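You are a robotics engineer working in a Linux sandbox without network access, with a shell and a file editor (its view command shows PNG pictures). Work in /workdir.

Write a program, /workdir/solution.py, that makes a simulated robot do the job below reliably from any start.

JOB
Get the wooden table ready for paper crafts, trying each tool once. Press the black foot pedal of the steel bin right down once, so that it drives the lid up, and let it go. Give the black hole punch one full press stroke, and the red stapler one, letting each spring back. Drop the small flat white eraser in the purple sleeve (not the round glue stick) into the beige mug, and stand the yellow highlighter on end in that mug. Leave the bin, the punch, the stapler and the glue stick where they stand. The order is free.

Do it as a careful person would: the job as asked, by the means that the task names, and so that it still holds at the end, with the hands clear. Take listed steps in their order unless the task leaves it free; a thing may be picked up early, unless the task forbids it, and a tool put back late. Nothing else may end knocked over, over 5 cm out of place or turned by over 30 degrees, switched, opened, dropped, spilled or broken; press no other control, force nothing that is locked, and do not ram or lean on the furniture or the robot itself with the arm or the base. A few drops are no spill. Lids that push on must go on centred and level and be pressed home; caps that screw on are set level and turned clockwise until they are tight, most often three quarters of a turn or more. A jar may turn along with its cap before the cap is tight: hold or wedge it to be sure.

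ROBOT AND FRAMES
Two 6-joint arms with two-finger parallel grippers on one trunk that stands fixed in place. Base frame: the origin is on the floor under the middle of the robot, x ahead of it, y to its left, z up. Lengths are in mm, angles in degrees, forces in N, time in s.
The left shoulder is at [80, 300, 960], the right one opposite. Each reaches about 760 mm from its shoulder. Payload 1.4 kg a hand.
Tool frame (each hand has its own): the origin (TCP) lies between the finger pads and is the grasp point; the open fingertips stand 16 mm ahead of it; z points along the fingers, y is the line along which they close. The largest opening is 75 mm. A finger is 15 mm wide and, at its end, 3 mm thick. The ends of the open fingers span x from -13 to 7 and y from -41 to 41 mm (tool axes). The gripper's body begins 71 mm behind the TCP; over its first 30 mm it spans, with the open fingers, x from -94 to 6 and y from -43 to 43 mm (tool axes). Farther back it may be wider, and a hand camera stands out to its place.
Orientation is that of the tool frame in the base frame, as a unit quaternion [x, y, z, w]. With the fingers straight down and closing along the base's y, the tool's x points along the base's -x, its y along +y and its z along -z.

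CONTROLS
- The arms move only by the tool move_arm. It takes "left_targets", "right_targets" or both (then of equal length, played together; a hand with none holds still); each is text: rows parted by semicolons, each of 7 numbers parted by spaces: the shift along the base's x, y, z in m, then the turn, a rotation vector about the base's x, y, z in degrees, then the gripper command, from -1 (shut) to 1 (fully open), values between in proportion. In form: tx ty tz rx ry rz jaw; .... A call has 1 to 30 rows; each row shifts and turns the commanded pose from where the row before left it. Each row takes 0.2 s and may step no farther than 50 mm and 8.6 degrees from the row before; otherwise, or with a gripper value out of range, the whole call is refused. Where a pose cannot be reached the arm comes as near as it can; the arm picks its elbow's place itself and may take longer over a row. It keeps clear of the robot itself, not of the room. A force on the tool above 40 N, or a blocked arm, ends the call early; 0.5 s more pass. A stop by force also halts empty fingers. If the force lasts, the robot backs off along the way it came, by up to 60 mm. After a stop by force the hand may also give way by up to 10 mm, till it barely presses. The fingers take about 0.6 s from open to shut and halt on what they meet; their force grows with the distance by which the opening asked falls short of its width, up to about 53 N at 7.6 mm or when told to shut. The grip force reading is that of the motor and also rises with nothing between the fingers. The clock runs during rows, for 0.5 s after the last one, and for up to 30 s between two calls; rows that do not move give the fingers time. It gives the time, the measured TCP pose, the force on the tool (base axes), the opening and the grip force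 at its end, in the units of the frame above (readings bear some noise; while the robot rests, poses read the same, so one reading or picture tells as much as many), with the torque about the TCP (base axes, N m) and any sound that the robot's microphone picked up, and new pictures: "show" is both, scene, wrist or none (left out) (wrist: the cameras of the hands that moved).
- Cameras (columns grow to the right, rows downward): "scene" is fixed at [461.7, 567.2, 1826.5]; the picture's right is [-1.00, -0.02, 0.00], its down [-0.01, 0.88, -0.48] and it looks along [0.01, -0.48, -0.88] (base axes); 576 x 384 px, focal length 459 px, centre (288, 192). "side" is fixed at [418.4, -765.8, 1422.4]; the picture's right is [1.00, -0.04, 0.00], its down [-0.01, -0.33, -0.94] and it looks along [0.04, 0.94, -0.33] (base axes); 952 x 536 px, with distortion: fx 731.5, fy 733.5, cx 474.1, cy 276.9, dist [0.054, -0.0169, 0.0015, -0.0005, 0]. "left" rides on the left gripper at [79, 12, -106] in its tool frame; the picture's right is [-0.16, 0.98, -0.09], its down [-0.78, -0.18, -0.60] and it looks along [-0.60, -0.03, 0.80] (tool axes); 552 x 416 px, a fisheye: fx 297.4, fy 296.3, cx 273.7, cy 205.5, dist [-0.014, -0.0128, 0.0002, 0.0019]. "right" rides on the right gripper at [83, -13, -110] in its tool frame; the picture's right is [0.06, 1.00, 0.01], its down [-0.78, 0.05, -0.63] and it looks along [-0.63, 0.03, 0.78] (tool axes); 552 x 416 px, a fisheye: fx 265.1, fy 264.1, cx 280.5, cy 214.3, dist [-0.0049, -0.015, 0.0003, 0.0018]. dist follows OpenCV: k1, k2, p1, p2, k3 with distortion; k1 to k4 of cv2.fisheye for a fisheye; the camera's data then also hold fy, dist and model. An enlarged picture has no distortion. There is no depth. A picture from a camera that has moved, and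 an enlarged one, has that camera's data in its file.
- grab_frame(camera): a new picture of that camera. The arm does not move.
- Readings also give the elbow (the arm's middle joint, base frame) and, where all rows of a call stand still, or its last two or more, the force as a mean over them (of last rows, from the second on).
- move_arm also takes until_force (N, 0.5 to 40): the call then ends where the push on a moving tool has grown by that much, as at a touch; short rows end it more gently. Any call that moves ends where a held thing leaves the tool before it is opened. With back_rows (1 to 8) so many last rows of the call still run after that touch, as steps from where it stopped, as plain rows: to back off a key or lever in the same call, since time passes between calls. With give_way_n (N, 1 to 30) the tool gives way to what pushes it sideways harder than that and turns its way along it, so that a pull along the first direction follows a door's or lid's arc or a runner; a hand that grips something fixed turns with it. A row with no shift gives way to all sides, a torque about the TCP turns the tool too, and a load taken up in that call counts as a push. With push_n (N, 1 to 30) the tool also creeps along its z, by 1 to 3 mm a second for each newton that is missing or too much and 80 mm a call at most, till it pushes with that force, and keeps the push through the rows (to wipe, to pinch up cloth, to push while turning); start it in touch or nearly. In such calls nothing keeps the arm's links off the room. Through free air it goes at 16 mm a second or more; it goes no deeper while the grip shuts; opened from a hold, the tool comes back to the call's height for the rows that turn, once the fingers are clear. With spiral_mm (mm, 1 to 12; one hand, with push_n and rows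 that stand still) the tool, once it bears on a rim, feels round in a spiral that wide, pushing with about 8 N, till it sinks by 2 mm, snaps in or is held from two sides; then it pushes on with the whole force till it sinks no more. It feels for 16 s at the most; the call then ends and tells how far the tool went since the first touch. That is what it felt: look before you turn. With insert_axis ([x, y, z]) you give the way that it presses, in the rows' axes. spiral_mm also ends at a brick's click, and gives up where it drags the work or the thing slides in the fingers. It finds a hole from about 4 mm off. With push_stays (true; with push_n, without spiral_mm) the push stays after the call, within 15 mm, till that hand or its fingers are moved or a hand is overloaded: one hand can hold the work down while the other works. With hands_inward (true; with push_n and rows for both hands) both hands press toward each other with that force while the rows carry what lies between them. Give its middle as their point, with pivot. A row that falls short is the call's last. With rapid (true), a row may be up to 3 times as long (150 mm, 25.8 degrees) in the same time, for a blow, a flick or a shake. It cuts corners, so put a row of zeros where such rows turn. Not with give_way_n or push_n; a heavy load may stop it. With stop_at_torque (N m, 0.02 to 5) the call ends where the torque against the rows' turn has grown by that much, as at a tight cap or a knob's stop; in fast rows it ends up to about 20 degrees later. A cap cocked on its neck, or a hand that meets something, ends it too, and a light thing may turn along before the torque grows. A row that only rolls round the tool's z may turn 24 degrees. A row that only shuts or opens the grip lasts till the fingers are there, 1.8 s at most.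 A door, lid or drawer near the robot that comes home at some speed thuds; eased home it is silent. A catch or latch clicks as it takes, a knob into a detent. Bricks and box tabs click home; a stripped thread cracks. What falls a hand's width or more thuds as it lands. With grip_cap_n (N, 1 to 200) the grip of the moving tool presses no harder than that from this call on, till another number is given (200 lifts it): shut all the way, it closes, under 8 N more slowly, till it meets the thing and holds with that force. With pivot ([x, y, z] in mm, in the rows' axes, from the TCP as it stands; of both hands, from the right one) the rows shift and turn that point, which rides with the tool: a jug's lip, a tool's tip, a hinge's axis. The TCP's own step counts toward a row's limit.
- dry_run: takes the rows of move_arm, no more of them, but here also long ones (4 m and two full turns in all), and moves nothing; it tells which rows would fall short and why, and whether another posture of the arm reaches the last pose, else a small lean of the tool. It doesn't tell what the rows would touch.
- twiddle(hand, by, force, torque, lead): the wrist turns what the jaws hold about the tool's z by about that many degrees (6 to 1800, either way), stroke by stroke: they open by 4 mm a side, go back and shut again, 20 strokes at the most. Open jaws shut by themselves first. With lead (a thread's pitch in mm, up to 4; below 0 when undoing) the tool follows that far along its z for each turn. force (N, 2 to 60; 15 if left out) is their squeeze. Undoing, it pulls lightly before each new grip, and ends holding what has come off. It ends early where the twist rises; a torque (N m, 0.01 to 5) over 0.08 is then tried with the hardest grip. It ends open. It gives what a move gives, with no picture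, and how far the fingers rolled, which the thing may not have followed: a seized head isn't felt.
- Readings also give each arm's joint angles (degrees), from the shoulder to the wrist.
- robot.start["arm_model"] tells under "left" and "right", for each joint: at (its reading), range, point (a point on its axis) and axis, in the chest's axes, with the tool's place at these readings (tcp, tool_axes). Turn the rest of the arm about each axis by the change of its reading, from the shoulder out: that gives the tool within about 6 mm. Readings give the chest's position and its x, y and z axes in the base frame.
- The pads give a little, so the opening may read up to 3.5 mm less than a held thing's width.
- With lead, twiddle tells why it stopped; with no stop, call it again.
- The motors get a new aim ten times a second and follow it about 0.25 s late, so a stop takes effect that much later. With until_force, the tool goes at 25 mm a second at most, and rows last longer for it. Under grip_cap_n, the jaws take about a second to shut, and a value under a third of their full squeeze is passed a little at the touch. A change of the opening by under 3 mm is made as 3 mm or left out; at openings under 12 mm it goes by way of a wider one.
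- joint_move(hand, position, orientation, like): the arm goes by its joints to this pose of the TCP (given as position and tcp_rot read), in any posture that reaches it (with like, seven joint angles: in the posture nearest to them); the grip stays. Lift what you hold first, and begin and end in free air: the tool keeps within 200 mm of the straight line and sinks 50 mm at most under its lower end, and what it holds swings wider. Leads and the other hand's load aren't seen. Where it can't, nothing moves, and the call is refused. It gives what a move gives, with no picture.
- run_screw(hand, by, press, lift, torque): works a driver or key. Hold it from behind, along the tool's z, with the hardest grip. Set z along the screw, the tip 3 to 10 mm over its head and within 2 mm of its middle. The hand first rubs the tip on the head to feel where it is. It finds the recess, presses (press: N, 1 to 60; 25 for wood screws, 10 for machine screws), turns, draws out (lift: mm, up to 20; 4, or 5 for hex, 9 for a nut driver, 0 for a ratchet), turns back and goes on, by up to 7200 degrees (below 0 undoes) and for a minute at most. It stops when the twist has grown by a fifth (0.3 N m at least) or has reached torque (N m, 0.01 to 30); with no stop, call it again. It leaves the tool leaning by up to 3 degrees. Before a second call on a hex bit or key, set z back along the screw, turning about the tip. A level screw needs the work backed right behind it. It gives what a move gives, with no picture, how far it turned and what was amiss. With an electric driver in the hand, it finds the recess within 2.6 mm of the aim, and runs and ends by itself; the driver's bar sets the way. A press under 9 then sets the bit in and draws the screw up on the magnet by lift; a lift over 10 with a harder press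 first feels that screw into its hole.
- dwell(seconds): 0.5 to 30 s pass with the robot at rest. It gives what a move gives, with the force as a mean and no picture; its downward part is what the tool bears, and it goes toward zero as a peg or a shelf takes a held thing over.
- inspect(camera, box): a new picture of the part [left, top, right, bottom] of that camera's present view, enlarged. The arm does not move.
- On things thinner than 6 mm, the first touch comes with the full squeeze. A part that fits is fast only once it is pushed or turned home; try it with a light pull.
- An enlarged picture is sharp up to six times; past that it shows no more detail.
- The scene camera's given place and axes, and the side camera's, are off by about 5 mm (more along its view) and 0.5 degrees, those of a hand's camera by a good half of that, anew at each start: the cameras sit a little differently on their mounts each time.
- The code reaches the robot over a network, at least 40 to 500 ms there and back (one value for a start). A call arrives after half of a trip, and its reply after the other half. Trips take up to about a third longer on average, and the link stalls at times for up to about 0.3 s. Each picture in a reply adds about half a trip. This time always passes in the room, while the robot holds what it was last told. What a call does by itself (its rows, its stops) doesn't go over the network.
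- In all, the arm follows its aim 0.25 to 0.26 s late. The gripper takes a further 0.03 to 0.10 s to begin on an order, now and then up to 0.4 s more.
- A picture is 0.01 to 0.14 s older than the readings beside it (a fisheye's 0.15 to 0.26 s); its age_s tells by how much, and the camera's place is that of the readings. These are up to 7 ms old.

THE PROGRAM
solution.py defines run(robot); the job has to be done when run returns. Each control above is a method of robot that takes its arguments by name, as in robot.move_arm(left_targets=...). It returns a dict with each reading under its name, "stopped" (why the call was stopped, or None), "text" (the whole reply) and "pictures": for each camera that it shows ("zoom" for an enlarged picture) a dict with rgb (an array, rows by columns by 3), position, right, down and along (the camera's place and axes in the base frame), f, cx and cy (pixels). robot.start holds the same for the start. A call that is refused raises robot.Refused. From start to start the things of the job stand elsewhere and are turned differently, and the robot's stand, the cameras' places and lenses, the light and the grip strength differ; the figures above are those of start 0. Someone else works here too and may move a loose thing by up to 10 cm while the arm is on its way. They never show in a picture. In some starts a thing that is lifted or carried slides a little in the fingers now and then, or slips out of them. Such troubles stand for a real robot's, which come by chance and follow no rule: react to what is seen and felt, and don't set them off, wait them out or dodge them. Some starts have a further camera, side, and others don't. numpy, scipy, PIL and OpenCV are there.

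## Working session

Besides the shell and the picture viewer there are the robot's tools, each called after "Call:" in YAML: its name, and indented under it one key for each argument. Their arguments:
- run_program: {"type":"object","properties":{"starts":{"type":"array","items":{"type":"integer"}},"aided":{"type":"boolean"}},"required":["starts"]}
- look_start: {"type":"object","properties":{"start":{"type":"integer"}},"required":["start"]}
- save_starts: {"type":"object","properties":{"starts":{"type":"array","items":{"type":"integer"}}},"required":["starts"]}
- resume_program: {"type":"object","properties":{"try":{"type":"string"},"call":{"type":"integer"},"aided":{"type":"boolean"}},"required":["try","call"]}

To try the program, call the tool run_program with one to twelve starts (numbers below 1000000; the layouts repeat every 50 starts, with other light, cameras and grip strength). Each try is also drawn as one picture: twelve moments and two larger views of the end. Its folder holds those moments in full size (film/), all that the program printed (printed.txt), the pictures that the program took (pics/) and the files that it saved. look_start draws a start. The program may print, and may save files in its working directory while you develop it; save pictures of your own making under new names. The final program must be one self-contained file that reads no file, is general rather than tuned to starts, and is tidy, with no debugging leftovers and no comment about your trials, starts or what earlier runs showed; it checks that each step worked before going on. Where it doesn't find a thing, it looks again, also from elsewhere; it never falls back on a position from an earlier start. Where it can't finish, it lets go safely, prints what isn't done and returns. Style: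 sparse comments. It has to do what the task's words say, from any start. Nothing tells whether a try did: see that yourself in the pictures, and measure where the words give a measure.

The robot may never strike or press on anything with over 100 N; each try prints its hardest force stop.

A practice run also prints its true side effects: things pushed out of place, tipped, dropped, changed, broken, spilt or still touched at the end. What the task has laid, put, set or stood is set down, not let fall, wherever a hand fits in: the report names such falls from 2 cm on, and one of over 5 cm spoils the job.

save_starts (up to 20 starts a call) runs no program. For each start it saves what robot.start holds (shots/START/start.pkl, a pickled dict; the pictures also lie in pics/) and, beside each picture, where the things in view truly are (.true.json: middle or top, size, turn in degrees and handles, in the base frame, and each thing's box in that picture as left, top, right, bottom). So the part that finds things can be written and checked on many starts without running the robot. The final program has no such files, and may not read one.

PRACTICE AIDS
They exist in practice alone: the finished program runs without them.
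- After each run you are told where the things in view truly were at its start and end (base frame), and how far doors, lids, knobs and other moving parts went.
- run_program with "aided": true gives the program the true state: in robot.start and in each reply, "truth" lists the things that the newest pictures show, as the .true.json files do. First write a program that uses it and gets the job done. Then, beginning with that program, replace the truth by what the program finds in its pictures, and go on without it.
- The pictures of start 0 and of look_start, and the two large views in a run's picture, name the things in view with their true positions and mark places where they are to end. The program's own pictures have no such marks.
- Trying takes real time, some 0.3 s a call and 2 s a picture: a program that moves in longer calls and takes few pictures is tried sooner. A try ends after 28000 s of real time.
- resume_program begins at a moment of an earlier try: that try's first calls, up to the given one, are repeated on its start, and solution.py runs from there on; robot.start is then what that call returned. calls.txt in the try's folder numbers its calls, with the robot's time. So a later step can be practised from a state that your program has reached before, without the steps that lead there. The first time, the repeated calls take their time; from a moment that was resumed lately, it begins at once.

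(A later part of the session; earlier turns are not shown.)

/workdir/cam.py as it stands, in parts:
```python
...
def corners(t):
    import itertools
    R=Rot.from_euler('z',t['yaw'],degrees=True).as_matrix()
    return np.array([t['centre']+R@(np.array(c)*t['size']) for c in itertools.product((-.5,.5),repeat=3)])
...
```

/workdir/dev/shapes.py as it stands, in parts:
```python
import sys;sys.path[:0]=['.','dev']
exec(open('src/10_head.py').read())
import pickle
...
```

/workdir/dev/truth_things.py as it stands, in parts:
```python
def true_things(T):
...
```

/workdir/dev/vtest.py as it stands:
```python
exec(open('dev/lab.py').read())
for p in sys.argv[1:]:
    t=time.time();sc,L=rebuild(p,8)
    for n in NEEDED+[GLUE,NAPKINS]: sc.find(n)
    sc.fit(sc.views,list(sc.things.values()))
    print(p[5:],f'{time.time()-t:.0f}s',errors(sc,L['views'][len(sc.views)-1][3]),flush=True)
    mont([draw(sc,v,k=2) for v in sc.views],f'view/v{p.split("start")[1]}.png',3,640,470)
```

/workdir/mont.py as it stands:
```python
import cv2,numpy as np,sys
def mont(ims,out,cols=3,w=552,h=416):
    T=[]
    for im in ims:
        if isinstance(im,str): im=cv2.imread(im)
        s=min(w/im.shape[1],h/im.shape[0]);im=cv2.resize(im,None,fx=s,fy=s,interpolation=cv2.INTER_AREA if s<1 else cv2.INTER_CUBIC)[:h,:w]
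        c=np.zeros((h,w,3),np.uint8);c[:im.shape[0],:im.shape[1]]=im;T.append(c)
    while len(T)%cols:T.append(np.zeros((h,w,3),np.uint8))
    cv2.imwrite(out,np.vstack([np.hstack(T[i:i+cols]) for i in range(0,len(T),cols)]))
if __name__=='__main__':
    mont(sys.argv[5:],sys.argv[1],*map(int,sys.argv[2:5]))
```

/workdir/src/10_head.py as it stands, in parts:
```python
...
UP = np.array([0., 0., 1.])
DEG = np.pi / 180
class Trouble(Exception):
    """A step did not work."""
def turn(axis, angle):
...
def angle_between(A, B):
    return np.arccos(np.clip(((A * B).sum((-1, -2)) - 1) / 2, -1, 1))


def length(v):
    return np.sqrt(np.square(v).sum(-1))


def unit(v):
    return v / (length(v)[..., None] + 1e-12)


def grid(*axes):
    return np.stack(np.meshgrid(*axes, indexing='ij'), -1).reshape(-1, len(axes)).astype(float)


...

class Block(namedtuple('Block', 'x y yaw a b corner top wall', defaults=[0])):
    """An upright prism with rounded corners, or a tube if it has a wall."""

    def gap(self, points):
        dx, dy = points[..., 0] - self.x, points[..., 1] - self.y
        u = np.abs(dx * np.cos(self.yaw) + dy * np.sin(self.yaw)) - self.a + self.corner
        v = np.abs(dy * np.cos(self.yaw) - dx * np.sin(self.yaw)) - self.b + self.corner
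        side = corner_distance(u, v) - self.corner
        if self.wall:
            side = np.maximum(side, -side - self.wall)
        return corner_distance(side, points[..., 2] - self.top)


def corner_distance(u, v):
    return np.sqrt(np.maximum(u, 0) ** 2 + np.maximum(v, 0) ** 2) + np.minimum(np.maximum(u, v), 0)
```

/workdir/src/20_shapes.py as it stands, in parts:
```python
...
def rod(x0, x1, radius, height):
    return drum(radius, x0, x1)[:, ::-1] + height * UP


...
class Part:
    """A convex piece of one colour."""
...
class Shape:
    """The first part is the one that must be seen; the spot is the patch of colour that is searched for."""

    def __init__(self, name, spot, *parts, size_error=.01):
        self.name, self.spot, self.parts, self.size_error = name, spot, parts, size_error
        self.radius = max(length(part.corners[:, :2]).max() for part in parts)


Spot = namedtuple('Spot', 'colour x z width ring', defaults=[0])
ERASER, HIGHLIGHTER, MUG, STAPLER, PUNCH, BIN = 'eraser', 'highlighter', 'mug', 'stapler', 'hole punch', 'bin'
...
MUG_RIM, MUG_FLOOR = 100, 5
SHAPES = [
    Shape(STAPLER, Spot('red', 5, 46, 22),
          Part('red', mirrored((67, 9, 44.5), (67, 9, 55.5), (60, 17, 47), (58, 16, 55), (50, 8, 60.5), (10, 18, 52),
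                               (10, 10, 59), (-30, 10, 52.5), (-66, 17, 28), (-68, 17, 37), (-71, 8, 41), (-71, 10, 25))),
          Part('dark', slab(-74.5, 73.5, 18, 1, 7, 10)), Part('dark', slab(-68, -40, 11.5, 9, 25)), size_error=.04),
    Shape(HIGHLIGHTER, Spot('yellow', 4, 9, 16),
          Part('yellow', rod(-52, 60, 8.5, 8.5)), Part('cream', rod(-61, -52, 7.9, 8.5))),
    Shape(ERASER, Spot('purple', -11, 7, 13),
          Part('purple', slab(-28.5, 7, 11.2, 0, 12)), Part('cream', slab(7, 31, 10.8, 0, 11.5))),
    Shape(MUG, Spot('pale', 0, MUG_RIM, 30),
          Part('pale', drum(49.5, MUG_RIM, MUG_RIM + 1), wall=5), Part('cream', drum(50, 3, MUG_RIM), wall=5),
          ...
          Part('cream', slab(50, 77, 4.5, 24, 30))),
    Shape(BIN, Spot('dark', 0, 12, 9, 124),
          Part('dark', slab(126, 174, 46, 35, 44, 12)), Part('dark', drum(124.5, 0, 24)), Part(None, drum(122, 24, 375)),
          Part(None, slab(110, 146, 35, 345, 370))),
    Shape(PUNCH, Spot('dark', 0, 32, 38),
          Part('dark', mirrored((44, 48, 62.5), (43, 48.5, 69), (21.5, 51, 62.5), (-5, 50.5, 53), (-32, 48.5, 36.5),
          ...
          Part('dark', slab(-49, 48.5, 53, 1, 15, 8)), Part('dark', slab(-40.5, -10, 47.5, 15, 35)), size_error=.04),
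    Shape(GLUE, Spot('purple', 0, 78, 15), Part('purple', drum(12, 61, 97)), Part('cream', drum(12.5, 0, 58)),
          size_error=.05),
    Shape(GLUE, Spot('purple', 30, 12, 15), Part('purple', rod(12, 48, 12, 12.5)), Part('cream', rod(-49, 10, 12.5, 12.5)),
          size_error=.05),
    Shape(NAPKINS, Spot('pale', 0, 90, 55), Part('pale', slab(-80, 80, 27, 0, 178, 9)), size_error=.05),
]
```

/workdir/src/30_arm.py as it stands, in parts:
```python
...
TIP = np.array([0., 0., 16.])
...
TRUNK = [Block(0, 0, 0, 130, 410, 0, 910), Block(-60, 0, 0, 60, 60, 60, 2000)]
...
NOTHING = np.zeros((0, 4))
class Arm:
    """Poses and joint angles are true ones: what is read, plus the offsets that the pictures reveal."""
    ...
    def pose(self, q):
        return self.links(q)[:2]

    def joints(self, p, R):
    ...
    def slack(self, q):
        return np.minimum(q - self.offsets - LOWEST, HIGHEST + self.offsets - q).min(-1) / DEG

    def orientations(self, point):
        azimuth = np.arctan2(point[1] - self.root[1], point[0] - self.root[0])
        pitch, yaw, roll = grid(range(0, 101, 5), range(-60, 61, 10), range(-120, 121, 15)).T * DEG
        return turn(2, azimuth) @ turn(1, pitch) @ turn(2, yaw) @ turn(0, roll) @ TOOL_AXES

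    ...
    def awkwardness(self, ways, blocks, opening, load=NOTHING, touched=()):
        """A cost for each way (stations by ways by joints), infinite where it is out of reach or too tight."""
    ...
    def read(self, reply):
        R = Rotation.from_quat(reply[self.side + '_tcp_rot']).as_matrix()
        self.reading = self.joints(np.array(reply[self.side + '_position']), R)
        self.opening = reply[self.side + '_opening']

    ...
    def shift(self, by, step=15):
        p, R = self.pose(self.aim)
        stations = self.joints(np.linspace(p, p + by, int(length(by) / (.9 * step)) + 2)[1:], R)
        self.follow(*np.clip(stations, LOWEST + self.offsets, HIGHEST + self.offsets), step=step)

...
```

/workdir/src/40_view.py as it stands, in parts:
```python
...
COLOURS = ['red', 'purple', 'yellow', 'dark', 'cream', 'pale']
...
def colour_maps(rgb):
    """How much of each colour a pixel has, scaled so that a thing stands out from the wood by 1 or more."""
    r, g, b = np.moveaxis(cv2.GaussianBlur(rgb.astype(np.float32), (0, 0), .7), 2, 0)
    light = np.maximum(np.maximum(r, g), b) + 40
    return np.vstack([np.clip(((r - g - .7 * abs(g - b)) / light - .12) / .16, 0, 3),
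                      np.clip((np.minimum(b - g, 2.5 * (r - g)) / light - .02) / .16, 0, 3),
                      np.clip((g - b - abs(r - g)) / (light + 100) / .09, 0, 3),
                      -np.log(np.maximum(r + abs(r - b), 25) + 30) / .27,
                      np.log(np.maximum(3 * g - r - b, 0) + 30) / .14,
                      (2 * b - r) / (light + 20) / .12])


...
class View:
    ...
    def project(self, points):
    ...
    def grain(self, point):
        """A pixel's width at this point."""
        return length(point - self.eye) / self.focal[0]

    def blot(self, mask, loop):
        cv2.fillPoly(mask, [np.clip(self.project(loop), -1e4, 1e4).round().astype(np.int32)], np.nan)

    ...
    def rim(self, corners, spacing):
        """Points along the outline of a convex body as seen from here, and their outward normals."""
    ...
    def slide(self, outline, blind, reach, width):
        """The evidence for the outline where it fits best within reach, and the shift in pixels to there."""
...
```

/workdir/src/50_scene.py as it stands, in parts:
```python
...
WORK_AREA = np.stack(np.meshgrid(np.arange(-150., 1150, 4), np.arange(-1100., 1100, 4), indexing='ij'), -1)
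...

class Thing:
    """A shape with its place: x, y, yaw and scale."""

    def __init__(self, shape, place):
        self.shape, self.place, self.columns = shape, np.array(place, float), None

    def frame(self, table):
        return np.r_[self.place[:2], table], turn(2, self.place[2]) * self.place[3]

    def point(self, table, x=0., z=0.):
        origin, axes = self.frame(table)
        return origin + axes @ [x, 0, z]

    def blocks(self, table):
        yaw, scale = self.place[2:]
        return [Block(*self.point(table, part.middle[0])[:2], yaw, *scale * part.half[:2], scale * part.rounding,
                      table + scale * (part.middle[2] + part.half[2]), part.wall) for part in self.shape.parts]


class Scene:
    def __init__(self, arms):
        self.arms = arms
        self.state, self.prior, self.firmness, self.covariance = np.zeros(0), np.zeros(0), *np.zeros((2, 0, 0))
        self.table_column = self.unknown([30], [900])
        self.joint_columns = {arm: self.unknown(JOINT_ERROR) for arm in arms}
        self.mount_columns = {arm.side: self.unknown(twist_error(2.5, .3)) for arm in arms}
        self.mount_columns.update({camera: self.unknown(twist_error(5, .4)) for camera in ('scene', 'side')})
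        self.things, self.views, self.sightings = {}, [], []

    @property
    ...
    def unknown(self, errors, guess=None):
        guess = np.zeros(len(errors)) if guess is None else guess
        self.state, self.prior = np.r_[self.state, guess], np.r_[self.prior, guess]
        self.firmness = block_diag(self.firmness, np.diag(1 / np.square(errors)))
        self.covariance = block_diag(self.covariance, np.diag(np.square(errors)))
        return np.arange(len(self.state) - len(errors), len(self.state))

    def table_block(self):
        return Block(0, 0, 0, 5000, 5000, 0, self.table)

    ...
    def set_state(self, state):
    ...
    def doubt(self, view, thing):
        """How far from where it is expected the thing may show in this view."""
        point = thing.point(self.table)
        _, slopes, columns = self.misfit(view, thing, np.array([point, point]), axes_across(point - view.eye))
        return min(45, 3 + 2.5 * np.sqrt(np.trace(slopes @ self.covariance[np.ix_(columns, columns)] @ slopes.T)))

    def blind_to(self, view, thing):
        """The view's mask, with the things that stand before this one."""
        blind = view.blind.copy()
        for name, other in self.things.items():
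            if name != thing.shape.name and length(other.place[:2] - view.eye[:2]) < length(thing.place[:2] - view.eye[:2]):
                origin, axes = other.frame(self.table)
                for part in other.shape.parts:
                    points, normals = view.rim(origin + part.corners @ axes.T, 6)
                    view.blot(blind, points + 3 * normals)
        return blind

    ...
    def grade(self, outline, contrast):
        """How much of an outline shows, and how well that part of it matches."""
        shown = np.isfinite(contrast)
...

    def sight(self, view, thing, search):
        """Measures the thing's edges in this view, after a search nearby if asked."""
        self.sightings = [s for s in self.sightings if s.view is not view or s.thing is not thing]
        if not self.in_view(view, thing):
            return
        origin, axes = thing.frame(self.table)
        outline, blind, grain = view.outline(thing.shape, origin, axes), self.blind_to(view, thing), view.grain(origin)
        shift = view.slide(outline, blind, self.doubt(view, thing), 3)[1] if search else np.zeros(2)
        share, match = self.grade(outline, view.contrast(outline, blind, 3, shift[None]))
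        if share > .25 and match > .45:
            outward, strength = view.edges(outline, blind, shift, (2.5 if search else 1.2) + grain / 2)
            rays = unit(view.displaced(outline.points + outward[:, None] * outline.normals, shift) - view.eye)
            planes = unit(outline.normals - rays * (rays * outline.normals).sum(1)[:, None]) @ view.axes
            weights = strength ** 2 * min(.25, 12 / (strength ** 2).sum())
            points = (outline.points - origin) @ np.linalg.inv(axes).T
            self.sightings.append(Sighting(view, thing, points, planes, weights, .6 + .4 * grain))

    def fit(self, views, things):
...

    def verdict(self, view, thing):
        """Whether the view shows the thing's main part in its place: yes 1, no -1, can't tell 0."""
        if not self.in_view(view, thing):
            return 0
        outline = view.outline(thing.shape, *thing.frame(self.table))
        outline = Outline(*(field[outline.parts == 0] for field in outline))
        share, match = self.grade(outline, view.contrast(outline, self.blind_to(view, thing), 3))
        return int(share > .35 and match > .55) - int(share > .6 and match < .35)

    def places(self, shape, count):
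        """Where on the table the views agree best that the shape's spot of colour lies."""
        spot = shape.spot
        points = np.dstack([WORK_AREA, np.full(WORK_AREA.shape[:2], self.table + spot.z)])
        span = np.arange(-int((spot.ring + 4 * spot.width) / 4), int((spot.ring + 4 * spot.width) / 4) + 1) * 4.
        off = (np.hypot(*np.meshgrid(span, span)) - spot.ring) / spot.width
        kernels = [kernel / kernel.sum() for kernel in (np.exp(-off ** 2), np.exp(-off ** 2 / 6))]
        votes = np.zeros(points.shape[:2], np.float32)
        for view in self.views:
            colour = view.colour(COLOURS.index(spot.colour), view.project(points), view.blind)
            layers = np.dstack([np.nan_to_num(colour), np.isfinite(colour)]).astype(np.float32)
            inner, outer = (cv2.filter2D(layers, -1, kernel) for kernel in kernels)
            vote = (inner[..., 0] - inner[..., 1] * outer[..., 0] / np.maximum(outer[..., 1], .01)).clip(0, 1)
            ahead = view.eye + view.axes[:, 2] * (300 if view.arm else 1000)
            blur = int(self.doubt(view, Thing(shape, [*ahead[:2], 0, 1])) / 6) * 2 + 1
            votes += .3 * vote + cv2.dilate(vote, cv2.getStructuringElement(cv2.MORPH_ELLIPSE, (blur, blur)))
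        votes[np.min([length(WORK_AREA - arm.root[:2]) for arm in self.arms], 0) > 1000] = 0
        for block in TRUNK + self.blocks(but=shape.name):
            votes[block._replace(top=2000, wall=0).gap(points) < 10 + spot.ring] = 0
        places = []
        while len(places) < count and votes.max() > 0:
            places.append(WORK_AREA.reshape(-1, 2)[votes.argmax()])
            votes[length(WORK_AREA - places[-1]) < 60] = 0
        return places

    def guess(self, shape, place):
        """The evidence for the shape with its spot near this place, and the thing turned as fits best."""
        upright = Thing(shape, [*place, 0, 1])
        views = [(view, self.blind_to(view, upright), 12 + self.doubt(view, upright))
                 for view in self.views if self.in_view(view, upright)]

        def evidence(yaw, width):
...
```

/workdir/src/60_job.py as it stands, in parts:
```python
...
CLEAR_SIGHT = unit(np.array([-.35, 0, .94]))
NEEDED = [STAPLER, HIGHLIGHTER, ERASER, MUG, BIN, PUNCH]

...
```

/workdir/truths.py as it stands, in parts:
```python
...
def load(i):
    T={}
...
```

```bash
cd /workdir && python3 - <<'E'
import re
def sub(f,a,b,n=1):
    s=open(f).read();assert a in s,(f,a);open(f,'w').write(s.replace(a,b) if n==0 else s.replace(a,b,n))
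sub('src/40_view.py',"np.log(np.maximum(3 * g - r - b, 0) + 30) / .14,","(np.log(g + 30) + 20 * (g - .6 * r - .4 * b) / (g + 50)) / .55,")
f='src/20_shapes.py'
sub(f,'''the spot is the patch of colour that is searched for."""

    def __init__(self, name, spot, *parts, size_error=.01):
        self.name, self.spot, self.parts, self.size_error = name, spot, parts, size_error''','''the spots are patches of colour to search for."""

    def __init__(self, name, spots, *parts, size_error=.01):
        self.name, self.spots, self.parts, self.size_error = name, spots, parts, size_error''')
sub(f,"Spot('red', 5, 46, 22)","[Spot('red', 0, 46, 50)]")
sub(f,"Spot('yellow', 4, 9, 16)","[Spot('yellow', 4, 9, 42)]")
sub(f,"Spot('purple', -11, 7, 13)","[Spot('purple', -11, 7, 20)]")
sub(f,"Spot('pale', 0, MUG_RIM, 30)","[Spot('pale', 0, MUG_RIM, 40)]")
sub(f,"Spot('dark', 0, 12, 9, 124)","[Spot('dark', 0, 12, 9, 124), Spot('dark', 152, 42, 28)]")
sub(f,"Spot('dark', 0, 32, 38)","[Spot('dark', 0, 32, 55)]")
sub(f,"Spot('purple', 0, 78, 15), Part","[Spot('purple', 0, 78, 20)],\n          Part")
sub(f,"Spot('purple', 30, 12, 15), Part","[Spot('purple', 30, 12, 20)],\n          Part")
sub(f,",\n          size_error=.05),",", size_error=.05),",0)
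sub(f,"Spot('pale', 0, 90, 55)","[Spot('pale', 0, 90, 70)]")
f='src/50_scene.py'
s=open(f).read()
a=s.index("    def verdict(self")
s=s[:a]+'''    def verdict(self, view, thing):
        """Whether the view shows the thing in its place: yes 1, no -1, can't tell 0."""
        if not self.in_view(view, thing):
            return 0
        outline = view.outline(thing.shape, *thing.frame(self.table))
        contrast = view.contrast(outline, self.blind_to(view, thing), 3)[0]
        share, match = grade(contrast[outline.parts == 0])
        overall = grade(contrast)[1]
        return int(share > .35 and match > .6 and overall > .5) - int(share > .6 and max(match, overall) < .4)

    def places(self, shape, spot, count):
        """Where on the table the views agree best that this spot of colour lies."""
        points = np.dstack([WORK_AREA, np.full(WORK_AREA.shape[:2], self.table + spot.z)])
        span = np.arange(-int(spot.ring / 4 + spot.width), int(spot.ring / 4 + spot.width) + 1) * 4.
        off = (np.hypot(*np.meshgrid(span, span)) - spot.ring) / spot.width
        kernels = [kernel / kernel.sum() for kernel in (np.exp(-off ** 2), np.exp(-off ** 2 / 4))]
        votes = np.zeros(points.shape[:2], np.float32)
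        for view in self.views:
            blind = self.mask(view, [thing for name, thing in self.things.items() if name != shape.name])
            colour = view.colour(COLOURS.index(spot.colour), view.project(points), blind)
            layers = np.dstack([np.nan_to_num(colour), np.isfinite(colour)]).astype(np.float32)
            inner, outer = (cv2.filter2D(layers, -1, kernel) for kernel in kernels)
            excess = np.maximum(inner[..., 0] - inner[..., 1] * outer[..., 0] / np.maximum(outer[..., 1], .01), 0)
            votes += excess / (excess + .5)
        votes[np.min([length(WORK_AREA - arm.root[:2]) for arm in self.arms], 0) > 1000] = 0
        for block in TRUNK + self.blocks(but=shape.name):
            votes[block.footprint().gap(points) < 10 + spot.ring] = 0
        peaks = np.flatnonzero((votes == cv2.dilate(votes, np.ones((15, 15)))) & (votes > .01))
        return list(WORK_AREA.reshape(-1, 2)[peaks[np.argsort(-votes.flat[peaks])[:count]]])

    def guess(self, shape, spot, place):
        """The evidence for the shape with its spot near this place, and the thing turned as fits best."""
        unturned = Thing(shape, [*place, 0, 1])
        views = [(view, self.blind_to(view, unturned), 8 + spot.width / 4 + self.doubt(view, unturned))
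                 for view in self.views if self.in_view(view, unturned)]

        def evidence(yaw, width):
            thing = Thing(shape, [*place - spot.x * turn(2, yaw)[:2, 0], yaw, 1])
            outlines = (view.outline(shape, *thing.frame(self.table), 7) for view, _, _ in views)
            return sum(max(view.slide(outline, blind, reach, width)[0], 0)
                       for outline, (view, blind, reach) in zip(outlines, views)), thing

        step = min(14 / shape.radius, 20 * DEG)
        coarse = sorted(np.arange(0, 2 * np.pi, step), key=lambda yaw: -evidence(yaw, 5)[0])[:4]
        return max((evidence(yaw + change * step, 3) for yaw in coarse for change in (-1 / 3, 0, 1 / 3)),
                   key=lambda pair: pair[0])

    def adopt(self, thing):
        """Fits a guessed thing to the views, and keeps it if it stands free and shows from two stations."""
        thing.columns = self.unknown([12, 12, .15, thing.shape.size_error], thing.place)
        before = self.state, self.covariance, self.sightings
        self.fit(self.views, [thing])
        verdicts = [self.verdict(view, thing) for view in self.views]
        stations = {view.station for view, verdict in zip(self.views, verdicts) if verdict > 0}
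        free = all(block.footprint().gap(thing.point(self.table)) > 5 for block in self.blocks(but=thing.shape.name))
        if free and len(stations) > 1 and sum(verdicts) > 0:
            self.things[thing.shape.name] = thing
            return True
        state, self.covariance, self.sightings = before
        self.set_state(state)
        return False

    def leads(self, name, count):
        """Shapes, spots and places to try for a thing, the likeliest first."""
        ranked = [(rank, shape, spot, place) for shape in SHAPES if shape.name == name for spot in shape.spots
                  for rank, place in enumerate(self.places(shape, spot, count))]
        return [lead[1:] for lead in sorted(ranked, key=lambda lead: lead[0])]

    def find(self, name):
        for shape, spot, place in self.leads(name, 3):
            rivals = [other for other in SHAPES if other is not shape and other.spots[0].colour == spot.colour == 'purple']
            guesses = [self.guess(shape, spot, place)] + [self.guess(other, other.spots[0], place) for other in rivals]
            thing = max(guesses, key=lambda pair: pair[0])[1]
            if thing.shape.name == name and self.adopt(thing):
                return True
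        return False


'''
a=s.index("    def blind_to(self");b=s.index("    def sight(self")
s=s[:a]+'''    def mask(self, view, things):
        blind = view.blind.copy()
        for thing in things:
            origin, axes = thing.frame(self.table)
            for part in thing.shape.parts:
                points, normals = view.rim(origin + part.corners @ axes.T, 6)
                view.blot(blind, points + 3 * normals)
        return blind

    def blind_to(self, view, thing):
        """The view's mask, with the things that stand before this one."""
        distance = length(thing.place[:2] - view.eye[:2])
        return self.mask(view, [other for name, other in self.things.items()
                                if name != thing.shape.name and length(other.place[:2] - view.eye[:2]) < distance])

    def in_view(self, view, thing):
        point = thing.point(self.table, z=thing.shape.spots[0].z)
        margin = thing.shape.radius / view.grain(point)
        pixel = view.project(point)
        return (pixel > -margin).all() and (pixel < [view.width + margin, view.height + margin]).all()

'''+s[b:]
s=s.replace("self.grade(outline, view.contrast(outline, blind, 3, shift[None]))","grade(view.contrast(outline, blind, 3, shift[None])[0])")
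s=s.replace('''class Thing:''','''def grade(contrast):
    """What share of an outline shows, and how well that share matches."""
    shown = np.isfinite(contrast).sum()
    return shown / max(len(contrast), 20), np.nansum(contrast) / max(shown, 1)


class Thing:''')
open(f,'w').write(s)
sub('src/10_head.py','''    def gap(self, points):''','''    def footprint(self):
        return self._replace(top=1e4, wall=0)

    def gap(self, points):''')
E
cat > dev/ed.py <<'E'
def sub(f,a,b,n=1):
    s=open(f).read();assert a in s,(f,a);open(f,'w').write(s.replace(a,b) if n==0 else s.replace(a,b,n))
def between(f,a,b,new):
    s=open(f).read();i=s.index(a);j=s.index(b,i+1) if b else len(s);open(f,'w').write(s[:i]+new+s[j:])
E
cat > src/55_plans.py <<'E'
# Choosing how the hands go about each step.

class Plan(namedtuple('Plan', 'cost arm thing R offset lift hold', defaults=[None])):
    """A tool pose at a thing, and the way from there to where the hand waits before it goes in."""

    def goal(self, table):
        return self.thing.point(table) + self.offset

    def waiting(self, table):
        return self.arm.joints(self.goal(table) + self.lift, self.R)


class Hold(namedtuple('Hold', 'name middle angle')):
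    """Where a thing lies between the fingers: its middle in the tool frame, and its axis from x toward z."""

    @property
    def axis(self):
        return np.array([np.cos(self.angle), 0, np.sin(self.angle)])

    def balls(self):
        size = SIZES[self.name]
        centres = self.middle + np.linspace(-.5, .5, 8)[:, None] * (size.length - size.width) * self.axis
        return np.c_[centres, np.full(8, size.width / 2 + 1)]


Size = namedtuple('Size', 'length width height')
SIZES = {ERASER: Size(62, 22, 12), HIGHLIGHTER: Size(122, 17, 17)}
Lever = namedtuple('Lever', 'x z stroke slant')
LEVERS = {BIN: Lever(153, 44, 28, 0), PUNCH: Lever(30, 65, 19, .1), STAPLER: Lever(48, 60, 17, 0)}
GRASP_PLAY, RELEASE_PLAY = 28, 16
END_GRIP = 36


def tilt(R):
    return np.arccos(np.clip(-R[..., 2, 2], -1, 1)) / DEG


def cheapest(plans, what):
    best = min(plans, key=lambda plan: plan.cost, default=None)
    if best is None or not np.isfinite(best.cost):
        raise Trouble(f'no hand can get at the {what}')
    return best


class Planner:
    def __init__(self, scene):
        self.scene = scene

    def obstacles(self, arm, but=None):
        blocks = TRUNK + self.scene.blocks(but)
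        blocks += [Block(other.root[0] + 80, other.root[1], 0, 230, 70, 50, 2000)
                   for other in self.scene.arms if other is not arm]
        if BIN not in self.scene.things:
            blocks.append(Block(*arm.root[:2], 0, 5000, 5000, 5000, 2000, 5000 - 410))
        return blocks

    def press(self, name):
        scene, thing, lever = self.scene, self.scene.things[name], LEVERS[name]
        handle = thing.point(scene.table, lever.x, lever.z)
        own = thing.blocks(scene.table)
        tall = [block for block in own if block.top > handle[2] + 20]
        plans = []
        for arm in scene.arms:
            R = arm.orientations(handle)
            R = R[tilt(R) < 75]
            p = handle + 3 * UP - R @ (TIP - [0, 0, 3])
            lift = 30 * UP - 35 * R[:, :, 2]
            ways = arm.joints(np.array([p + lift, p + 15 * UP, p, p - (lever.stroke + 15) * UP]), R)
            strained = arm.strained(ways[-1], -PRESS_FORCE * UP)
            cost = arm.awkwardness(ways, self.obstacles(arm, name) + tall, 0, touched=[scene.table_block()])
            cost += arm.awkwardness(ways[2:3], [], 0, touched=[own[0]._replace(top=handle[2])])
            cost += tilt(R) / 2 + angle_between(arm.pose(strained)[1], R) / DEG
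            cost[arm.slack(strained) < 1] = np.inf
            i = cost.argmin()
            plans.append(Plan(cost[i], arm, thing, R[i], p[i] - thing.point(scene.table), lift[i]))
        return cheapest(plans, name)

    def grasps(self, arm, thing, inset, leans, skews=(-20, -10, 0, 10, 20), banks=range(-40, 41, 10)):
        """Ways to pinch a lying thing so far from its middle, with the fingertips at the table; best first."""
        name, table = thing.shape.name, self.scene.table
        size = SIZES[name]
        flip, skew, bank, lean = grid((0, 180), skews, banks, leans).T
        R = turn(2, thing.place[2] + (flip + skew) * DEG) @ turn(0, bank * DEG) @ turn(1, -lean * DEG) @ turn(0, np.pi)
        tips = grid((-5, 3), (-size.width / 2 - 3, size.width / 2 + 3), TIP[2:])
        depth = (size.height / 2 + (R[:, 2] @ tips.T).min(1)) / R[:, 2, 2]
        offset = size.height / 2 * UP - inset * turn(2, thing.place[2] + flip * DEG)[:, :, 0] - depth[:, None] * R[:, :, 2]
        lift = 60 * unit(UP - R[:, :, 2])
        ways = arm.joints(thing.point(table) + offset + np.multiply.outer([1, .5, 0], lift), R)
        cost = bank ** 2 / 12 + skew ** 2 / 16 + lean ** 2 / 150
        cost += arm.awkwardness(ways, self.obstacles(arm, name), size.width + GRASP_PLAY, touched=[self.scene.table_block()])
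        middles = depth[:, None] * UP + inset * turn(1, -lean * DEG)[:, :, 0]
        return [Plan(cost[i], arm, thing, R[i], offset[i], lift[i], Hold(name, middles[i], lean[i] * DEG))
                for i in np.argsort(cost) if np.isfinite(cost[i])]

    def drop(self, arm, hold):
        """Holds the eraser as deep in the mug as the fingers fit."""
        mug = self.scene.things[MUG]
        R = arm.orientations(mug.point(self.scene.table))
        R = R[tilt(R) < 70]
        height = np.repeat([MUG_RIM - 24, MUG_RIM - 12, MUG_RIM, MUG_RIM + 12], len(R))
        R = np.tile(R, (4, 1, 1))
        offset = height[:, None] * UP - R @ hold.middle
        lift = (MUG_RIM + 35 + 25 * abs(R[:, 2] @ hold.axis) - height)[:, None] * UP
        return self.into_mug(arm, hold, R, offset, lift, height - MUG_RIM + tilt(R) / 4, hold.balls())

    def stand(self, arm, hold):
        """Holds the highlighter upright in the mug with its end on the floor."""
        R = arm.orientations(self.scene.things[MUG].point(self.scene.table))
        R = R[R[:, 2] @ hold.axis < -np.cos(33 * DEG)]
        axis = R @ hold.axis
        lean = np.arccos(np.minimum(-axis[:, 2], 1))
        size = SIZES[HIGHLIGHTER]
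        foot = (MUG_FLOOR + size.width / 2 * np.sin(lean))[:, None] * UP + 42 * axis * [1, 1, 0]
        offset = foot - R @ (hold.middle + size.length / 2 * hold.axis)
        return self.into_mug(arm, hold, R, offset, (MUG_RIM + 22) * UP + 0 * offset, (lean / DEG) ** 2 / 15, NOTHING)

    def into_mug(self, arm, hold, R, offset, lift, cost, load):
        mug = self.scene.things[MUG]
        if not len(R):
            return Plan(np.inf, arm, mug, None, None, None)
        ways = arm.joints(mug.point(self.scene.table) + offset + np.multiply.outer([1, 0], lift), R)
        cost = cost + arm.awkwardness(ways, self.obstacles(arm, hold.name) + [self.scene.table_block()],
                                      SIZES[hold.name].width + RELEASE_PLAY, load)
        i = cost.argmin()
        return Plan(cost[i], arm, mug, R[i], offset[i], lift[i], hold)

    def deliver(self, arm, hold):
        return self.drop(arm, hold) if hold.name == ERASER else self.stand(arm, hold)

    def pick(self, name):
        """The best grasps by lean and arm, with the cost of the way into the mug added."""
        inset, leans = (0, range(-40, 41, 10)) if name == ERASER else (END_GRIP, range(-20, 41, 10))
        plans = []
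        for arm in self.scene.arms:
            by_lean = {plan.hold.angle: plan for plan in self.grasps(arm, self.scene.things[name], inset, leans)[::-1]}
            plans += [plan._replace(cost=plan.cost + self.deliver(arm, plan.hold).cost) for plan in by_lean.values()]
        return plans


PRESS_FORCE = 27
E
python3 - <<'E'
exec(open('/workdir/dev/ed.py').read())
f='/workdir/src/60_job.py'
sub(f,"NEEDED = [STAPLER, HIGHLIGHTER, ERASER, MUG, BIN, PUNCH]","NEEDED = [STAPLER, HIGHLIGHTER, ERASER, MUG, PUNCH, BIN]")
E
cat > dev/ptest.py <<'E'
exec(open('dev/lab.py').read())
def desc(pl,p):
    q=p.arm.joints(p.goal(sc.table),p.R)
    return f"{p.arm.side[0]}{p.cost:.0f}/t{tilt(p.R):.0f}"
for i in map(int,sys.argv[1:]):
    r=types.SimpleNamespace(start=pickle.load(open(f'shots/{i}/start.pkl','rb')));arms=[Arm(r,s) for s in('left','right')];sc=Scene(arms)
    sc.things,sc.state[0]=true_things(load(i));pl=Planner(sc);o=[];t=time.time()
    if MUG not in sc.things: sc.things[MUG]=Thing(SHAPES[3],[251,813,162*DEG,1])
    for n in LEVERS:
        try: o.append(n[:4]+':'+desc(pl,pl.press(n)))
        except Trouble: o.append(n[:4]+':NONE')
    for n in SIZES:
        try:
            p=cheapest(pl.pick(n),n);d=pl.deliver(p.arm,p.hold)
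            o.append(f"{n[:4]}:{desc(pl,p)} b{np.arcsin(abs(p.R[2,1]))/DEG:.0f} l{p.hold.angle/DEG:.0f}>{desc(pl,d)} "+(f"h{(d.offset+d.R@p.hold.middle)[2]:.0f}" if n==ERASER else f"lean{np.arccos(min(1,-d.R[2]@p.hold.axis))/DEG:.0f}"))
        except Trouble:
            g=[x for a in arms for x in pl.grasps(a,sc.things[n],0,range(-40,41,10))[:1]]
            o.append(n[:4]+':NONE '+' '.join(desc(pl,x) for x in g))
    print(i,*o,f'{time.time()-t:.0f}s',sep=' | ',flush=True)
E
(python3 dev/ptest.py $(seq 0 18) > /tmp/a & python3 dev/ptest.py $(seq 19 37) > /tmp/b; wait; cat /tmp/a /tmp/b)
```

```text
0 | bin:NONE | hole:l72/t51 | stap:l52/t35 | eras:l23/t20 b0 l-20>l20/t45 h100 | high:l36/t30 b0 l30>l7/t55 lean5 | 2s
1 | bin:r152/t40 | hole:l175/t61 | stap:r65/t45 | eras:l54/t22 b10 l20>l30/t65 h112 | high:l98/t22 b10 l20>l55/t70 lean0 | 1s
2 | bin:l163/t57 | hole:l62/t40 | stap:l38/t25 | eras:l23/t22 b10 l-20>l9/t25 h88 | high:l104/t36 b20 l30>l5/t55 lean5 | 3s
3 | bin:r146/t53 | hole:l79/t55 | stap:l50/t30 | eras:l29/t10 b10 l0>l15/t40 h100 | high:l68/t28 b20 l20>l15/t60 lean10 | 2s
4 | bin:r134/t32 | hole:r57/t35 | stap:r31/t20 | eras:l27/t10 b10 l0>l13/t35 h100 | high:r224/t44 b40 l20>r13/t60 lean10 | 3s
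5 | bin:r129/t22 | hole:l59/t40 | stap:l45/t30 | eras:l24/t22 b10 l-20>l12/t25 h88 | high:l27/t30 b0 l30>l7/t55 lean5 | 2s
6 | bin:r140/t31 | hole:l108/t53 | stap:l52/t35 | eras:l36/t40 b0 l-40>l25/t45 h100 | high:l32/t20 b0 l20>l17/t60 lean10 | 1s
7 | bin:r131/t27 | hole:r65/t40 | stap:r32/t20 | eras:l27/t20 b0 l-20>l20/t45 h100 | high:l26/t30 b0 l30>l7/t55 lean5 | 2s
8 | bin:r145/t53 | hole:l87/t60 | stap:l52/t35 | eras:l35/t14 b10 l-10>l21/t45 h100 | high:l164/t36 b30 l20>l14/t60 lean10 | 2s
9 | bin:r146/t51 | hole:l79/t56 | stap:l51/t30 | eras:l28/t10 b10 l0>l15/t40 h100 | high:l109/t28 b20 l20>l15/t60 lean10 | 2s
10 | bin:r143/t51 | hole:l71/t50 | stap:l39/t25 | eras:l34/t22 b10 l-20>l19/t45 h100 | high:l184/t22 b20 l-10>l131/t70 lean30 | 2s
11 | bin:NONE | hole:l77/t55 | stap:l44/t25 | eras:l25/t20 b0 l-20>l20/t45 h100 | high:l95/t22 b20 l10>l31/t65 lean15 | 2s
12 | bin:l134/t36 | hole:l45/t30 | stap:l23/t15 | eras:l19/t10 b0 l-10>l16/t40 h100 | high:l34/t31 b10 l30>l6/t55 lean5 | 2s
13 | bin:r127/t22 | hole:r84/t55 | stap:r45/t30 | eras:r34/t20 b0 l-20>r30/t65 h112 | high:l238/t22 b20 l-10>l131/t70 lean30 | 2s
14 | bin:NONE | hole:l87/t61 | stap:r46/t30 | eras:l37/t14 b10 l-10>l25/t50 h100 | high:l197/t22 b20 l-10>l131/t70 lean30 | 2s
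15 | bin:r127/t25 | hole:r65/t40 | stap:r38/t25 | eras:l59/t22 b20 l-10>l16/t40 h100 | high:l63/t31 b10 l30>l6/t55 lean5 | 2s
16 | bin:r161/t41 | hole:l65/t45 | stap:l38/t25 | eras:l40/t40 b0 l-40>l22/t35 h88 | high:l136/t10 b0 l-10>l130/t70 lean30 | 2s
17 | bin:r138/t52 | hole:l78/t50 | stap:r47/t30 | eras:l23/t10 b10 l0>l9/t25 h88 | high:l196/t22 b20 l-10>l131/t70 lean30 | 4s
18 | bin:r138/t22 | hole:l69/t45 | stap:r38/t25 | eras:l22/t10 b0 l-10>l16/t40 h100 | high:l77/t36 b20 l30>l5/t55 lean5 | 3s
19 | bin:r142/t32 | hole:l77/t55 | stap:l58/t40 | eras:l31/t20 b0 l-20>l26/t50 h100 | high:l43/t22 b10 l20>l16/t60 lean10 | 2s
20 | bin:r139/t31 | hole:l125/t60 | stap:l69/t45 | eras:l39/t20 b0 l-20>l30/t65 h112 | high:NONE l8/t30 | 1s
21 | bin:NONE | hole:r53/t35 | stap:r27/t15 | eras:r34/t10 b10 l0>r19/t45 h100 | high:l39/t22 b10 l20>l16/t60 lean10 | 4s
22 | bin:r139/t61 | hole:r109/t55 | stap:r65/t45 | eras:l31/t30 b0 l-30>l23/t45 h100 | high:NONE l62/t44 | 1s
23 | bin:r138/t57 | hole:l77/t55 | stap:l56/t35 | eras:l24/t20 b0 l-20>l20/t45 h100 | high:l73/t36 b20 l30>l5/t55 lean5 | 2s
24 | bin:r141/t32 | hole:l72/t51 | stap:l45/t30 | eras:l22/t20 b0 l-20>l16/t30 h88 | high:l27/t20 b0 l20>l17/t60 lean10 | 3s
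25 | bin:r139/t40 | hole:l65/t45 | stap:l43/t25 | eras:l21/t10 b0 l-10>l16/t30 h88 | high:l238/t31 b30 l-10>l130/t70 lean30 | 3s
26 | bin:r145/t41 | hole:NONE | stap:r69/t45 | eras:NONE l57/t44 r12/t40 | high:NONE l50/t44 | 0s
27 | bin:r143/t53 | hole:r69/t40 | stap:r39/t25 | eras:l27/t14 b10 l-10>l14/t30 h88 | high:l20/t30 b0 l30>l7/t55 lean5 | 3s
28 | bin:r139/t27 | hole:l71/t50 | stap:l45/t30 | eras:l21/t20 b0 l-20>l16/t30 h88 | high:l166/t20 b20 l0>l72/t65 lean25 | 3s
29 | bin:r144/t51 | hole:r87/t55 | stap:r52/t35 | eras:l32/t30 b0 l-30>l23/t45 h100 | high:NONE l45/t41 | 2s
30 | bin:r148/t41 | hole:l144/t65 | stap:r71/t50 | eras:l46/t30 b0 l-30>l32/t65 h112 | high:l126/t30 b0 l30>l73/t70 lean10 | 1s
31 | bin:r141/t32 | hole:r92/t56 | stap:r59/t40 | eras:l30/t30 b0 l-30>l24/t45 h100 | high:l85/t28 b20 l20>l15/t60 lean10 | 1s
32 | bin:r146/t53 | hole:l78/t55 | stap:l52/t35 | eras:l23/t20 b0 l-20>l20/t45 h100 | high:l73/t36 b20 l30>l5/t55 lean5 | 2s
33 | bin:r137/t51 | hole:l71/t50 | stap:r45/t30 | eras:l22/t20 b0 l-20>l16/t30 h88 | high:l45/t30 b0 l30>l7/t55 lean5 | 3s
34 | bin:r143/t48 | hole:r103/t60 | stap:r59/t40 | eras:l38/t40 b0 l-40>l23/t35 h88 | high:l27/t30 b0 l30>l7/t55 lean5 | 2s
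35 | bin:r145/t32 | hole:l100/t50 | stap:l52/t35 | eras:l30/t30 b0 l-30>l23/t45 h100 | high:l34/t20 b0 l20>l17/t60 lean10 | 2s
36 | bin:r142/t50 | hole:NONE | stap:r81/t55 | eras:l45/t22 b10 l20>l27/t60 h112 | high:l66/t14 b10 l10>l50/t70 lean10 | 1s
37 | bin:r146/t40 | hole:l80/t56 | stap:l62/t40 | eras:l29/t10 b10 l0>l15/t40 h100 | high:l255/t31 b30 l-10>l130/t70 lean30 | 3s
```

```bash
cd /workdir && (python3 dev/vtest.py runs/008_start{0,1,2,3,4,5} & python3 dev/vtest.py runs/008_start{6,7,8,12,14,15}; wait)
```

```text
008_start6 9s z-1 stap+6(1,6,0) high+8(4,14,180)!! eras+7(0,7,-0) mug+8(0,7,-0) hole+7(-1,6,1) bin+4(0,7,-0) glue+8 napk+8
008_start0 10s z-5 stap+6(-5,3,-0) high+7(-7,4,1) eras+8(-5,3,1) mug+7(-5,4,-0) hole+6(-6,4,1) bin+5(-3,4,1) glue+7(-4,6,-35) napk+5
008_start1 9s z-2 stap+7(-2,1,1) high+6(-3,1,0) eras+7(-1,1,1) mug+6(-3,1,-0) hole+8(-4,2,-0) bin+5(-1,3,-0) glue+2 napk+3-1
008_start7 10s z+0 stap+8(3,-5,0) high+5(2,-4,0) eras+8(3,-5,0) mug+8(3,-5,0) hole+3(1,-4,-0) bin+4(1,-6,-2) glue+4 napk:NONE
008_start8 9s z+1 stap+8(2,-1,0) high+4(2,-1,0) eras+8(2,-0,-1) mug+8(2,-1,2) hole+7(-0,-2,-0) bin+4(-0,-1,-0) glue+5(0,-2,-73) napk+5
008_start2 10s z+1 stap+6(1,-0,0) high+7(2,2,-0) eras+8(-0,0,-1) mug+7-1(0,0,2) hole+6(0,0,-0) bin+3(0,-2,-0) glue+6(1,0,-53) napk:NONE
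008_start12 6s z-4 stap+4(-3,-5,-0) high+4(2,-2,180)!! eras+5(-3,-4,1) mug+5(-3,-3,1) hole+3(-6,-5,0) bin+3(-4,-4,-2) glue+4(-4,-5,-155) napk+4
008_start3 9s z-1 stap+8(-1,-2,0) high+6(-1,-2,1) eras+8(-1,-3,1) mug+5(-1,-2,2) hole+6(-2,-3,-0) bin+6(-1,-3,-1) glue+5 napk+5
008_start14 9s z-0 stap+6(-2,2,0) high+8(-1,1,-0) eras+8(-2,2,-1) mug+8(-1,1,-2) hole+6(-4,1,-0) bin+4(-5,1,0) glue+5 napk+5-1
008_start4 10s z-3 stap+6(-2,-5,1) high+6(2,-4,-180)!! eras+7(-4,-3,1) mug+6(-3,-3,0) hole+4(-3,-3,-0) bin+4(0,-3,0) glue+4 napk:NONE
008_start15 12s z-2 stap+7(-3,3,-0) high+6(-2,4,-1) eras+8(-3,3,-0) mug+8(-3,3,-0) hole+5(-5,3,-1) bin:NONE glue+8(-3,2,-4) napk+4-2
008_start5 9s z-0 stap+6(9,2,-0) high+7(7,1,-1) eras+8(8,1,1) mug+8(7,1,0) hole+4(5,2,1) bin+2(8,2,-1) glue+8(6,3,14) napk+5-1
```

```bash
cd /workdir && python3 - <<'E'
exec(open('/workdir/dev/ed.py').read())
sub('src/10_head.py',"'x y yaw a b corner top wall', defaults=[0]","'x y yaw a b corner top wall bottom', defaults=[0, 0]")
sub('src/10_head.py',"top=1e4, wall=0","top=1e4, wall=0, bottom=0")
sub('src/10_head.py',"corner_distance(side, points[..., 2] - self.top)","corner_distance(side, np.maximum(points[..., 2] - self.top, self.bottom - points[..., 2]))")
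between('src/50_scene.py',"        return [Block(*self.point(table, part","\n\nclass Scene","""        return [Block(*self.point(table, part.middle[0])[:2], yaw, *scale * part.half[:2], scale * part.rounding,
                      table + scale * part.corners[:, 2].max(), part.wall, table + scale * part.corners[:, 2].min())
                for part in self.shape.parts]
""")
sub('src/20_shapes.py',"Part('cream', rod(-61","Part('pale', rod(-61")
E
cat > dev/t1.py <<'E'
exec(open('dev/lab.py').read())
rows=[]
for i in range(38):
    W,z=true_things(load(i));o=[]
    for n in(BIN,PUNCH,STAPLER,MUG,HIGHLIGHTER,ERASER):
        p=W[n].point(z,LEVERS[n].x if n in LEVERS else 0) if n in W else np.array([251,813,0])
        o.append(min(length(p[:2]-[60,y]) for y in(300,-300)))
    rows.append(o)
rows=np.array(rows)
for k,n in enumerate((BIN,PUNCH,STAPLER,MUG,HIGHLIGHTER,ERASER)):
    j=np.argsort(-rows[:,k])[:9];print(n,[(int(a),int(rows[a,k])) for a in j],int(np.median(rows[:,k])))
s=pickle.load(open('shots/0/start.pkl','rb'));print([(j['range']) for j in s['arm_model']['left']['joints']] if 'joints' in s['arm_model']['left'] else s['arm_model']['left'])
for i in(26,36): print({n:t.place for n,t in true_things(load(i))[0].items()})
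E
python3 dev/t1.py;python3 dev/ptest.py 0 11 14 21 2 16 | cut -c1-60
```

```text
bin [(11, 661), (1, 651), (30, 650), (16, 642), (26, 641), (0, 631), (14, 616), (6, 600), (20, 591)] 540
hole punch [(26, 757), (30, 751), (36, 749), (20, 737), (1, 730), (6, 702), (22, 701), (35, 700), (34, 698)] 657
stapler [(36, 672), (30, 642), (20, 630), (26, 626), (22, 624), (1, 606), (31, 595), (37, 591), (34, 579)] 539
mug [(26, 712), (20, 668), (30, 665), (1, 653), (36, 650), (14, 596), (31, 586), (19, 586), (6, 585)] 541
highlighter [(22, 658), (26, 640), (29, 614), (8, 558), (4, 554), (12, 552), (31, 548), (20, 538), (1, 534)] 495
eraser [(26, 575), (22, 550), (30, 545), (1, 543), (36, 541), (29, 541), (20, 509), (34, 504), (15, 501)] 460
{'at': [0.36, 7.8, 0.0, 118.24, 53.44, 89.67, -0.33], 'range': [[-148.0, 173.0], [-88.0, 118.0], [0.0, 0.0], [2.0, 175.0], [-88.0, 88.0], [2.0, 178.0], [-118.0, 118.0]], 'point': [[60.0, 300.0, -40.9], [80.0, 299.9, 0.0], [80.0, 299.9, 0.0], [115.8, 299.6, 261.6], [349.2, 298.2, 165.9], [389.4, 297.9, 92.3], [350.2, 298.0, 56.6]], 'axis': [[0.0, 0.0, -1.0], [0.0062, 1.0, 0.0], [0.0, 0.0, 0.0], [0.0062, 1.0, 0.0], [0.0062, 1.0, 0.0], [0.9999, -0.0062, 0.0092], [-0.0091, 0.0058, 0.9999]], 'slides': [False, False, False, False, False, False, False], 'tcp': [307.4, 297.8, -74.8], 'tool_axes': [[-0.9999, 0.0119, -0.0092], [0.012, 0.9999, -0.0057], [0.0091, -0.0058, -0.9999]]}
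{'eraser': array([593. , -82. ,  -3.1,   1. ]), 'highlighter': array([698. , 244. ,  -0.8,   1. ]), 'mug': array([715.8,  20.2,  -0.2,   1. ]), 'stapler': array([ 652.2, -178.1,    1.3,    1. ]), 'hole punch': array([ 814.6, -120.2,    2.4,    1. ]), 'bin': array([ 778.1, -339. ,   -2.3,    1. ])}
{'eraser': array([549. ,  67. ,   1.5,   1. ]), 'highlighter': array([586. , 254. ,   1.9,   1. ]), 'mug': array([695.6, 163.5,  -2.3,   1. ]), 'stapler': array([630.4, -41. ,   0.5,   1. ]), 'hole punch': array([781.6,  30.6,  -2.7,   1. ]), 'bin': array([ 720.7, -274.8,   -3.1,    1. ])}
0 | bin:r88/t46 | hole:l72/t51 | stap:l52/t35 | eras:l22/t20
11 | bin:l142/t51 | hole:l77/t55 | stap:l44/t25 | eras:l24/t
14 | bin:r67/t46 | hole:l87/t61 | stap:r46/t30 | eras:l37/t1
21 | bin:r95/t51 | hole:r53/t35 | stap:r27/t15 | eras:r34/t1
2 | bin:l72/t52 | hole:l62/t40 | stap:l38/t25 | eras:l22/t22
16 | bin:r74/t46 | hole:l65/t45 | stap:l38/t25 | eras:l40/t4
```

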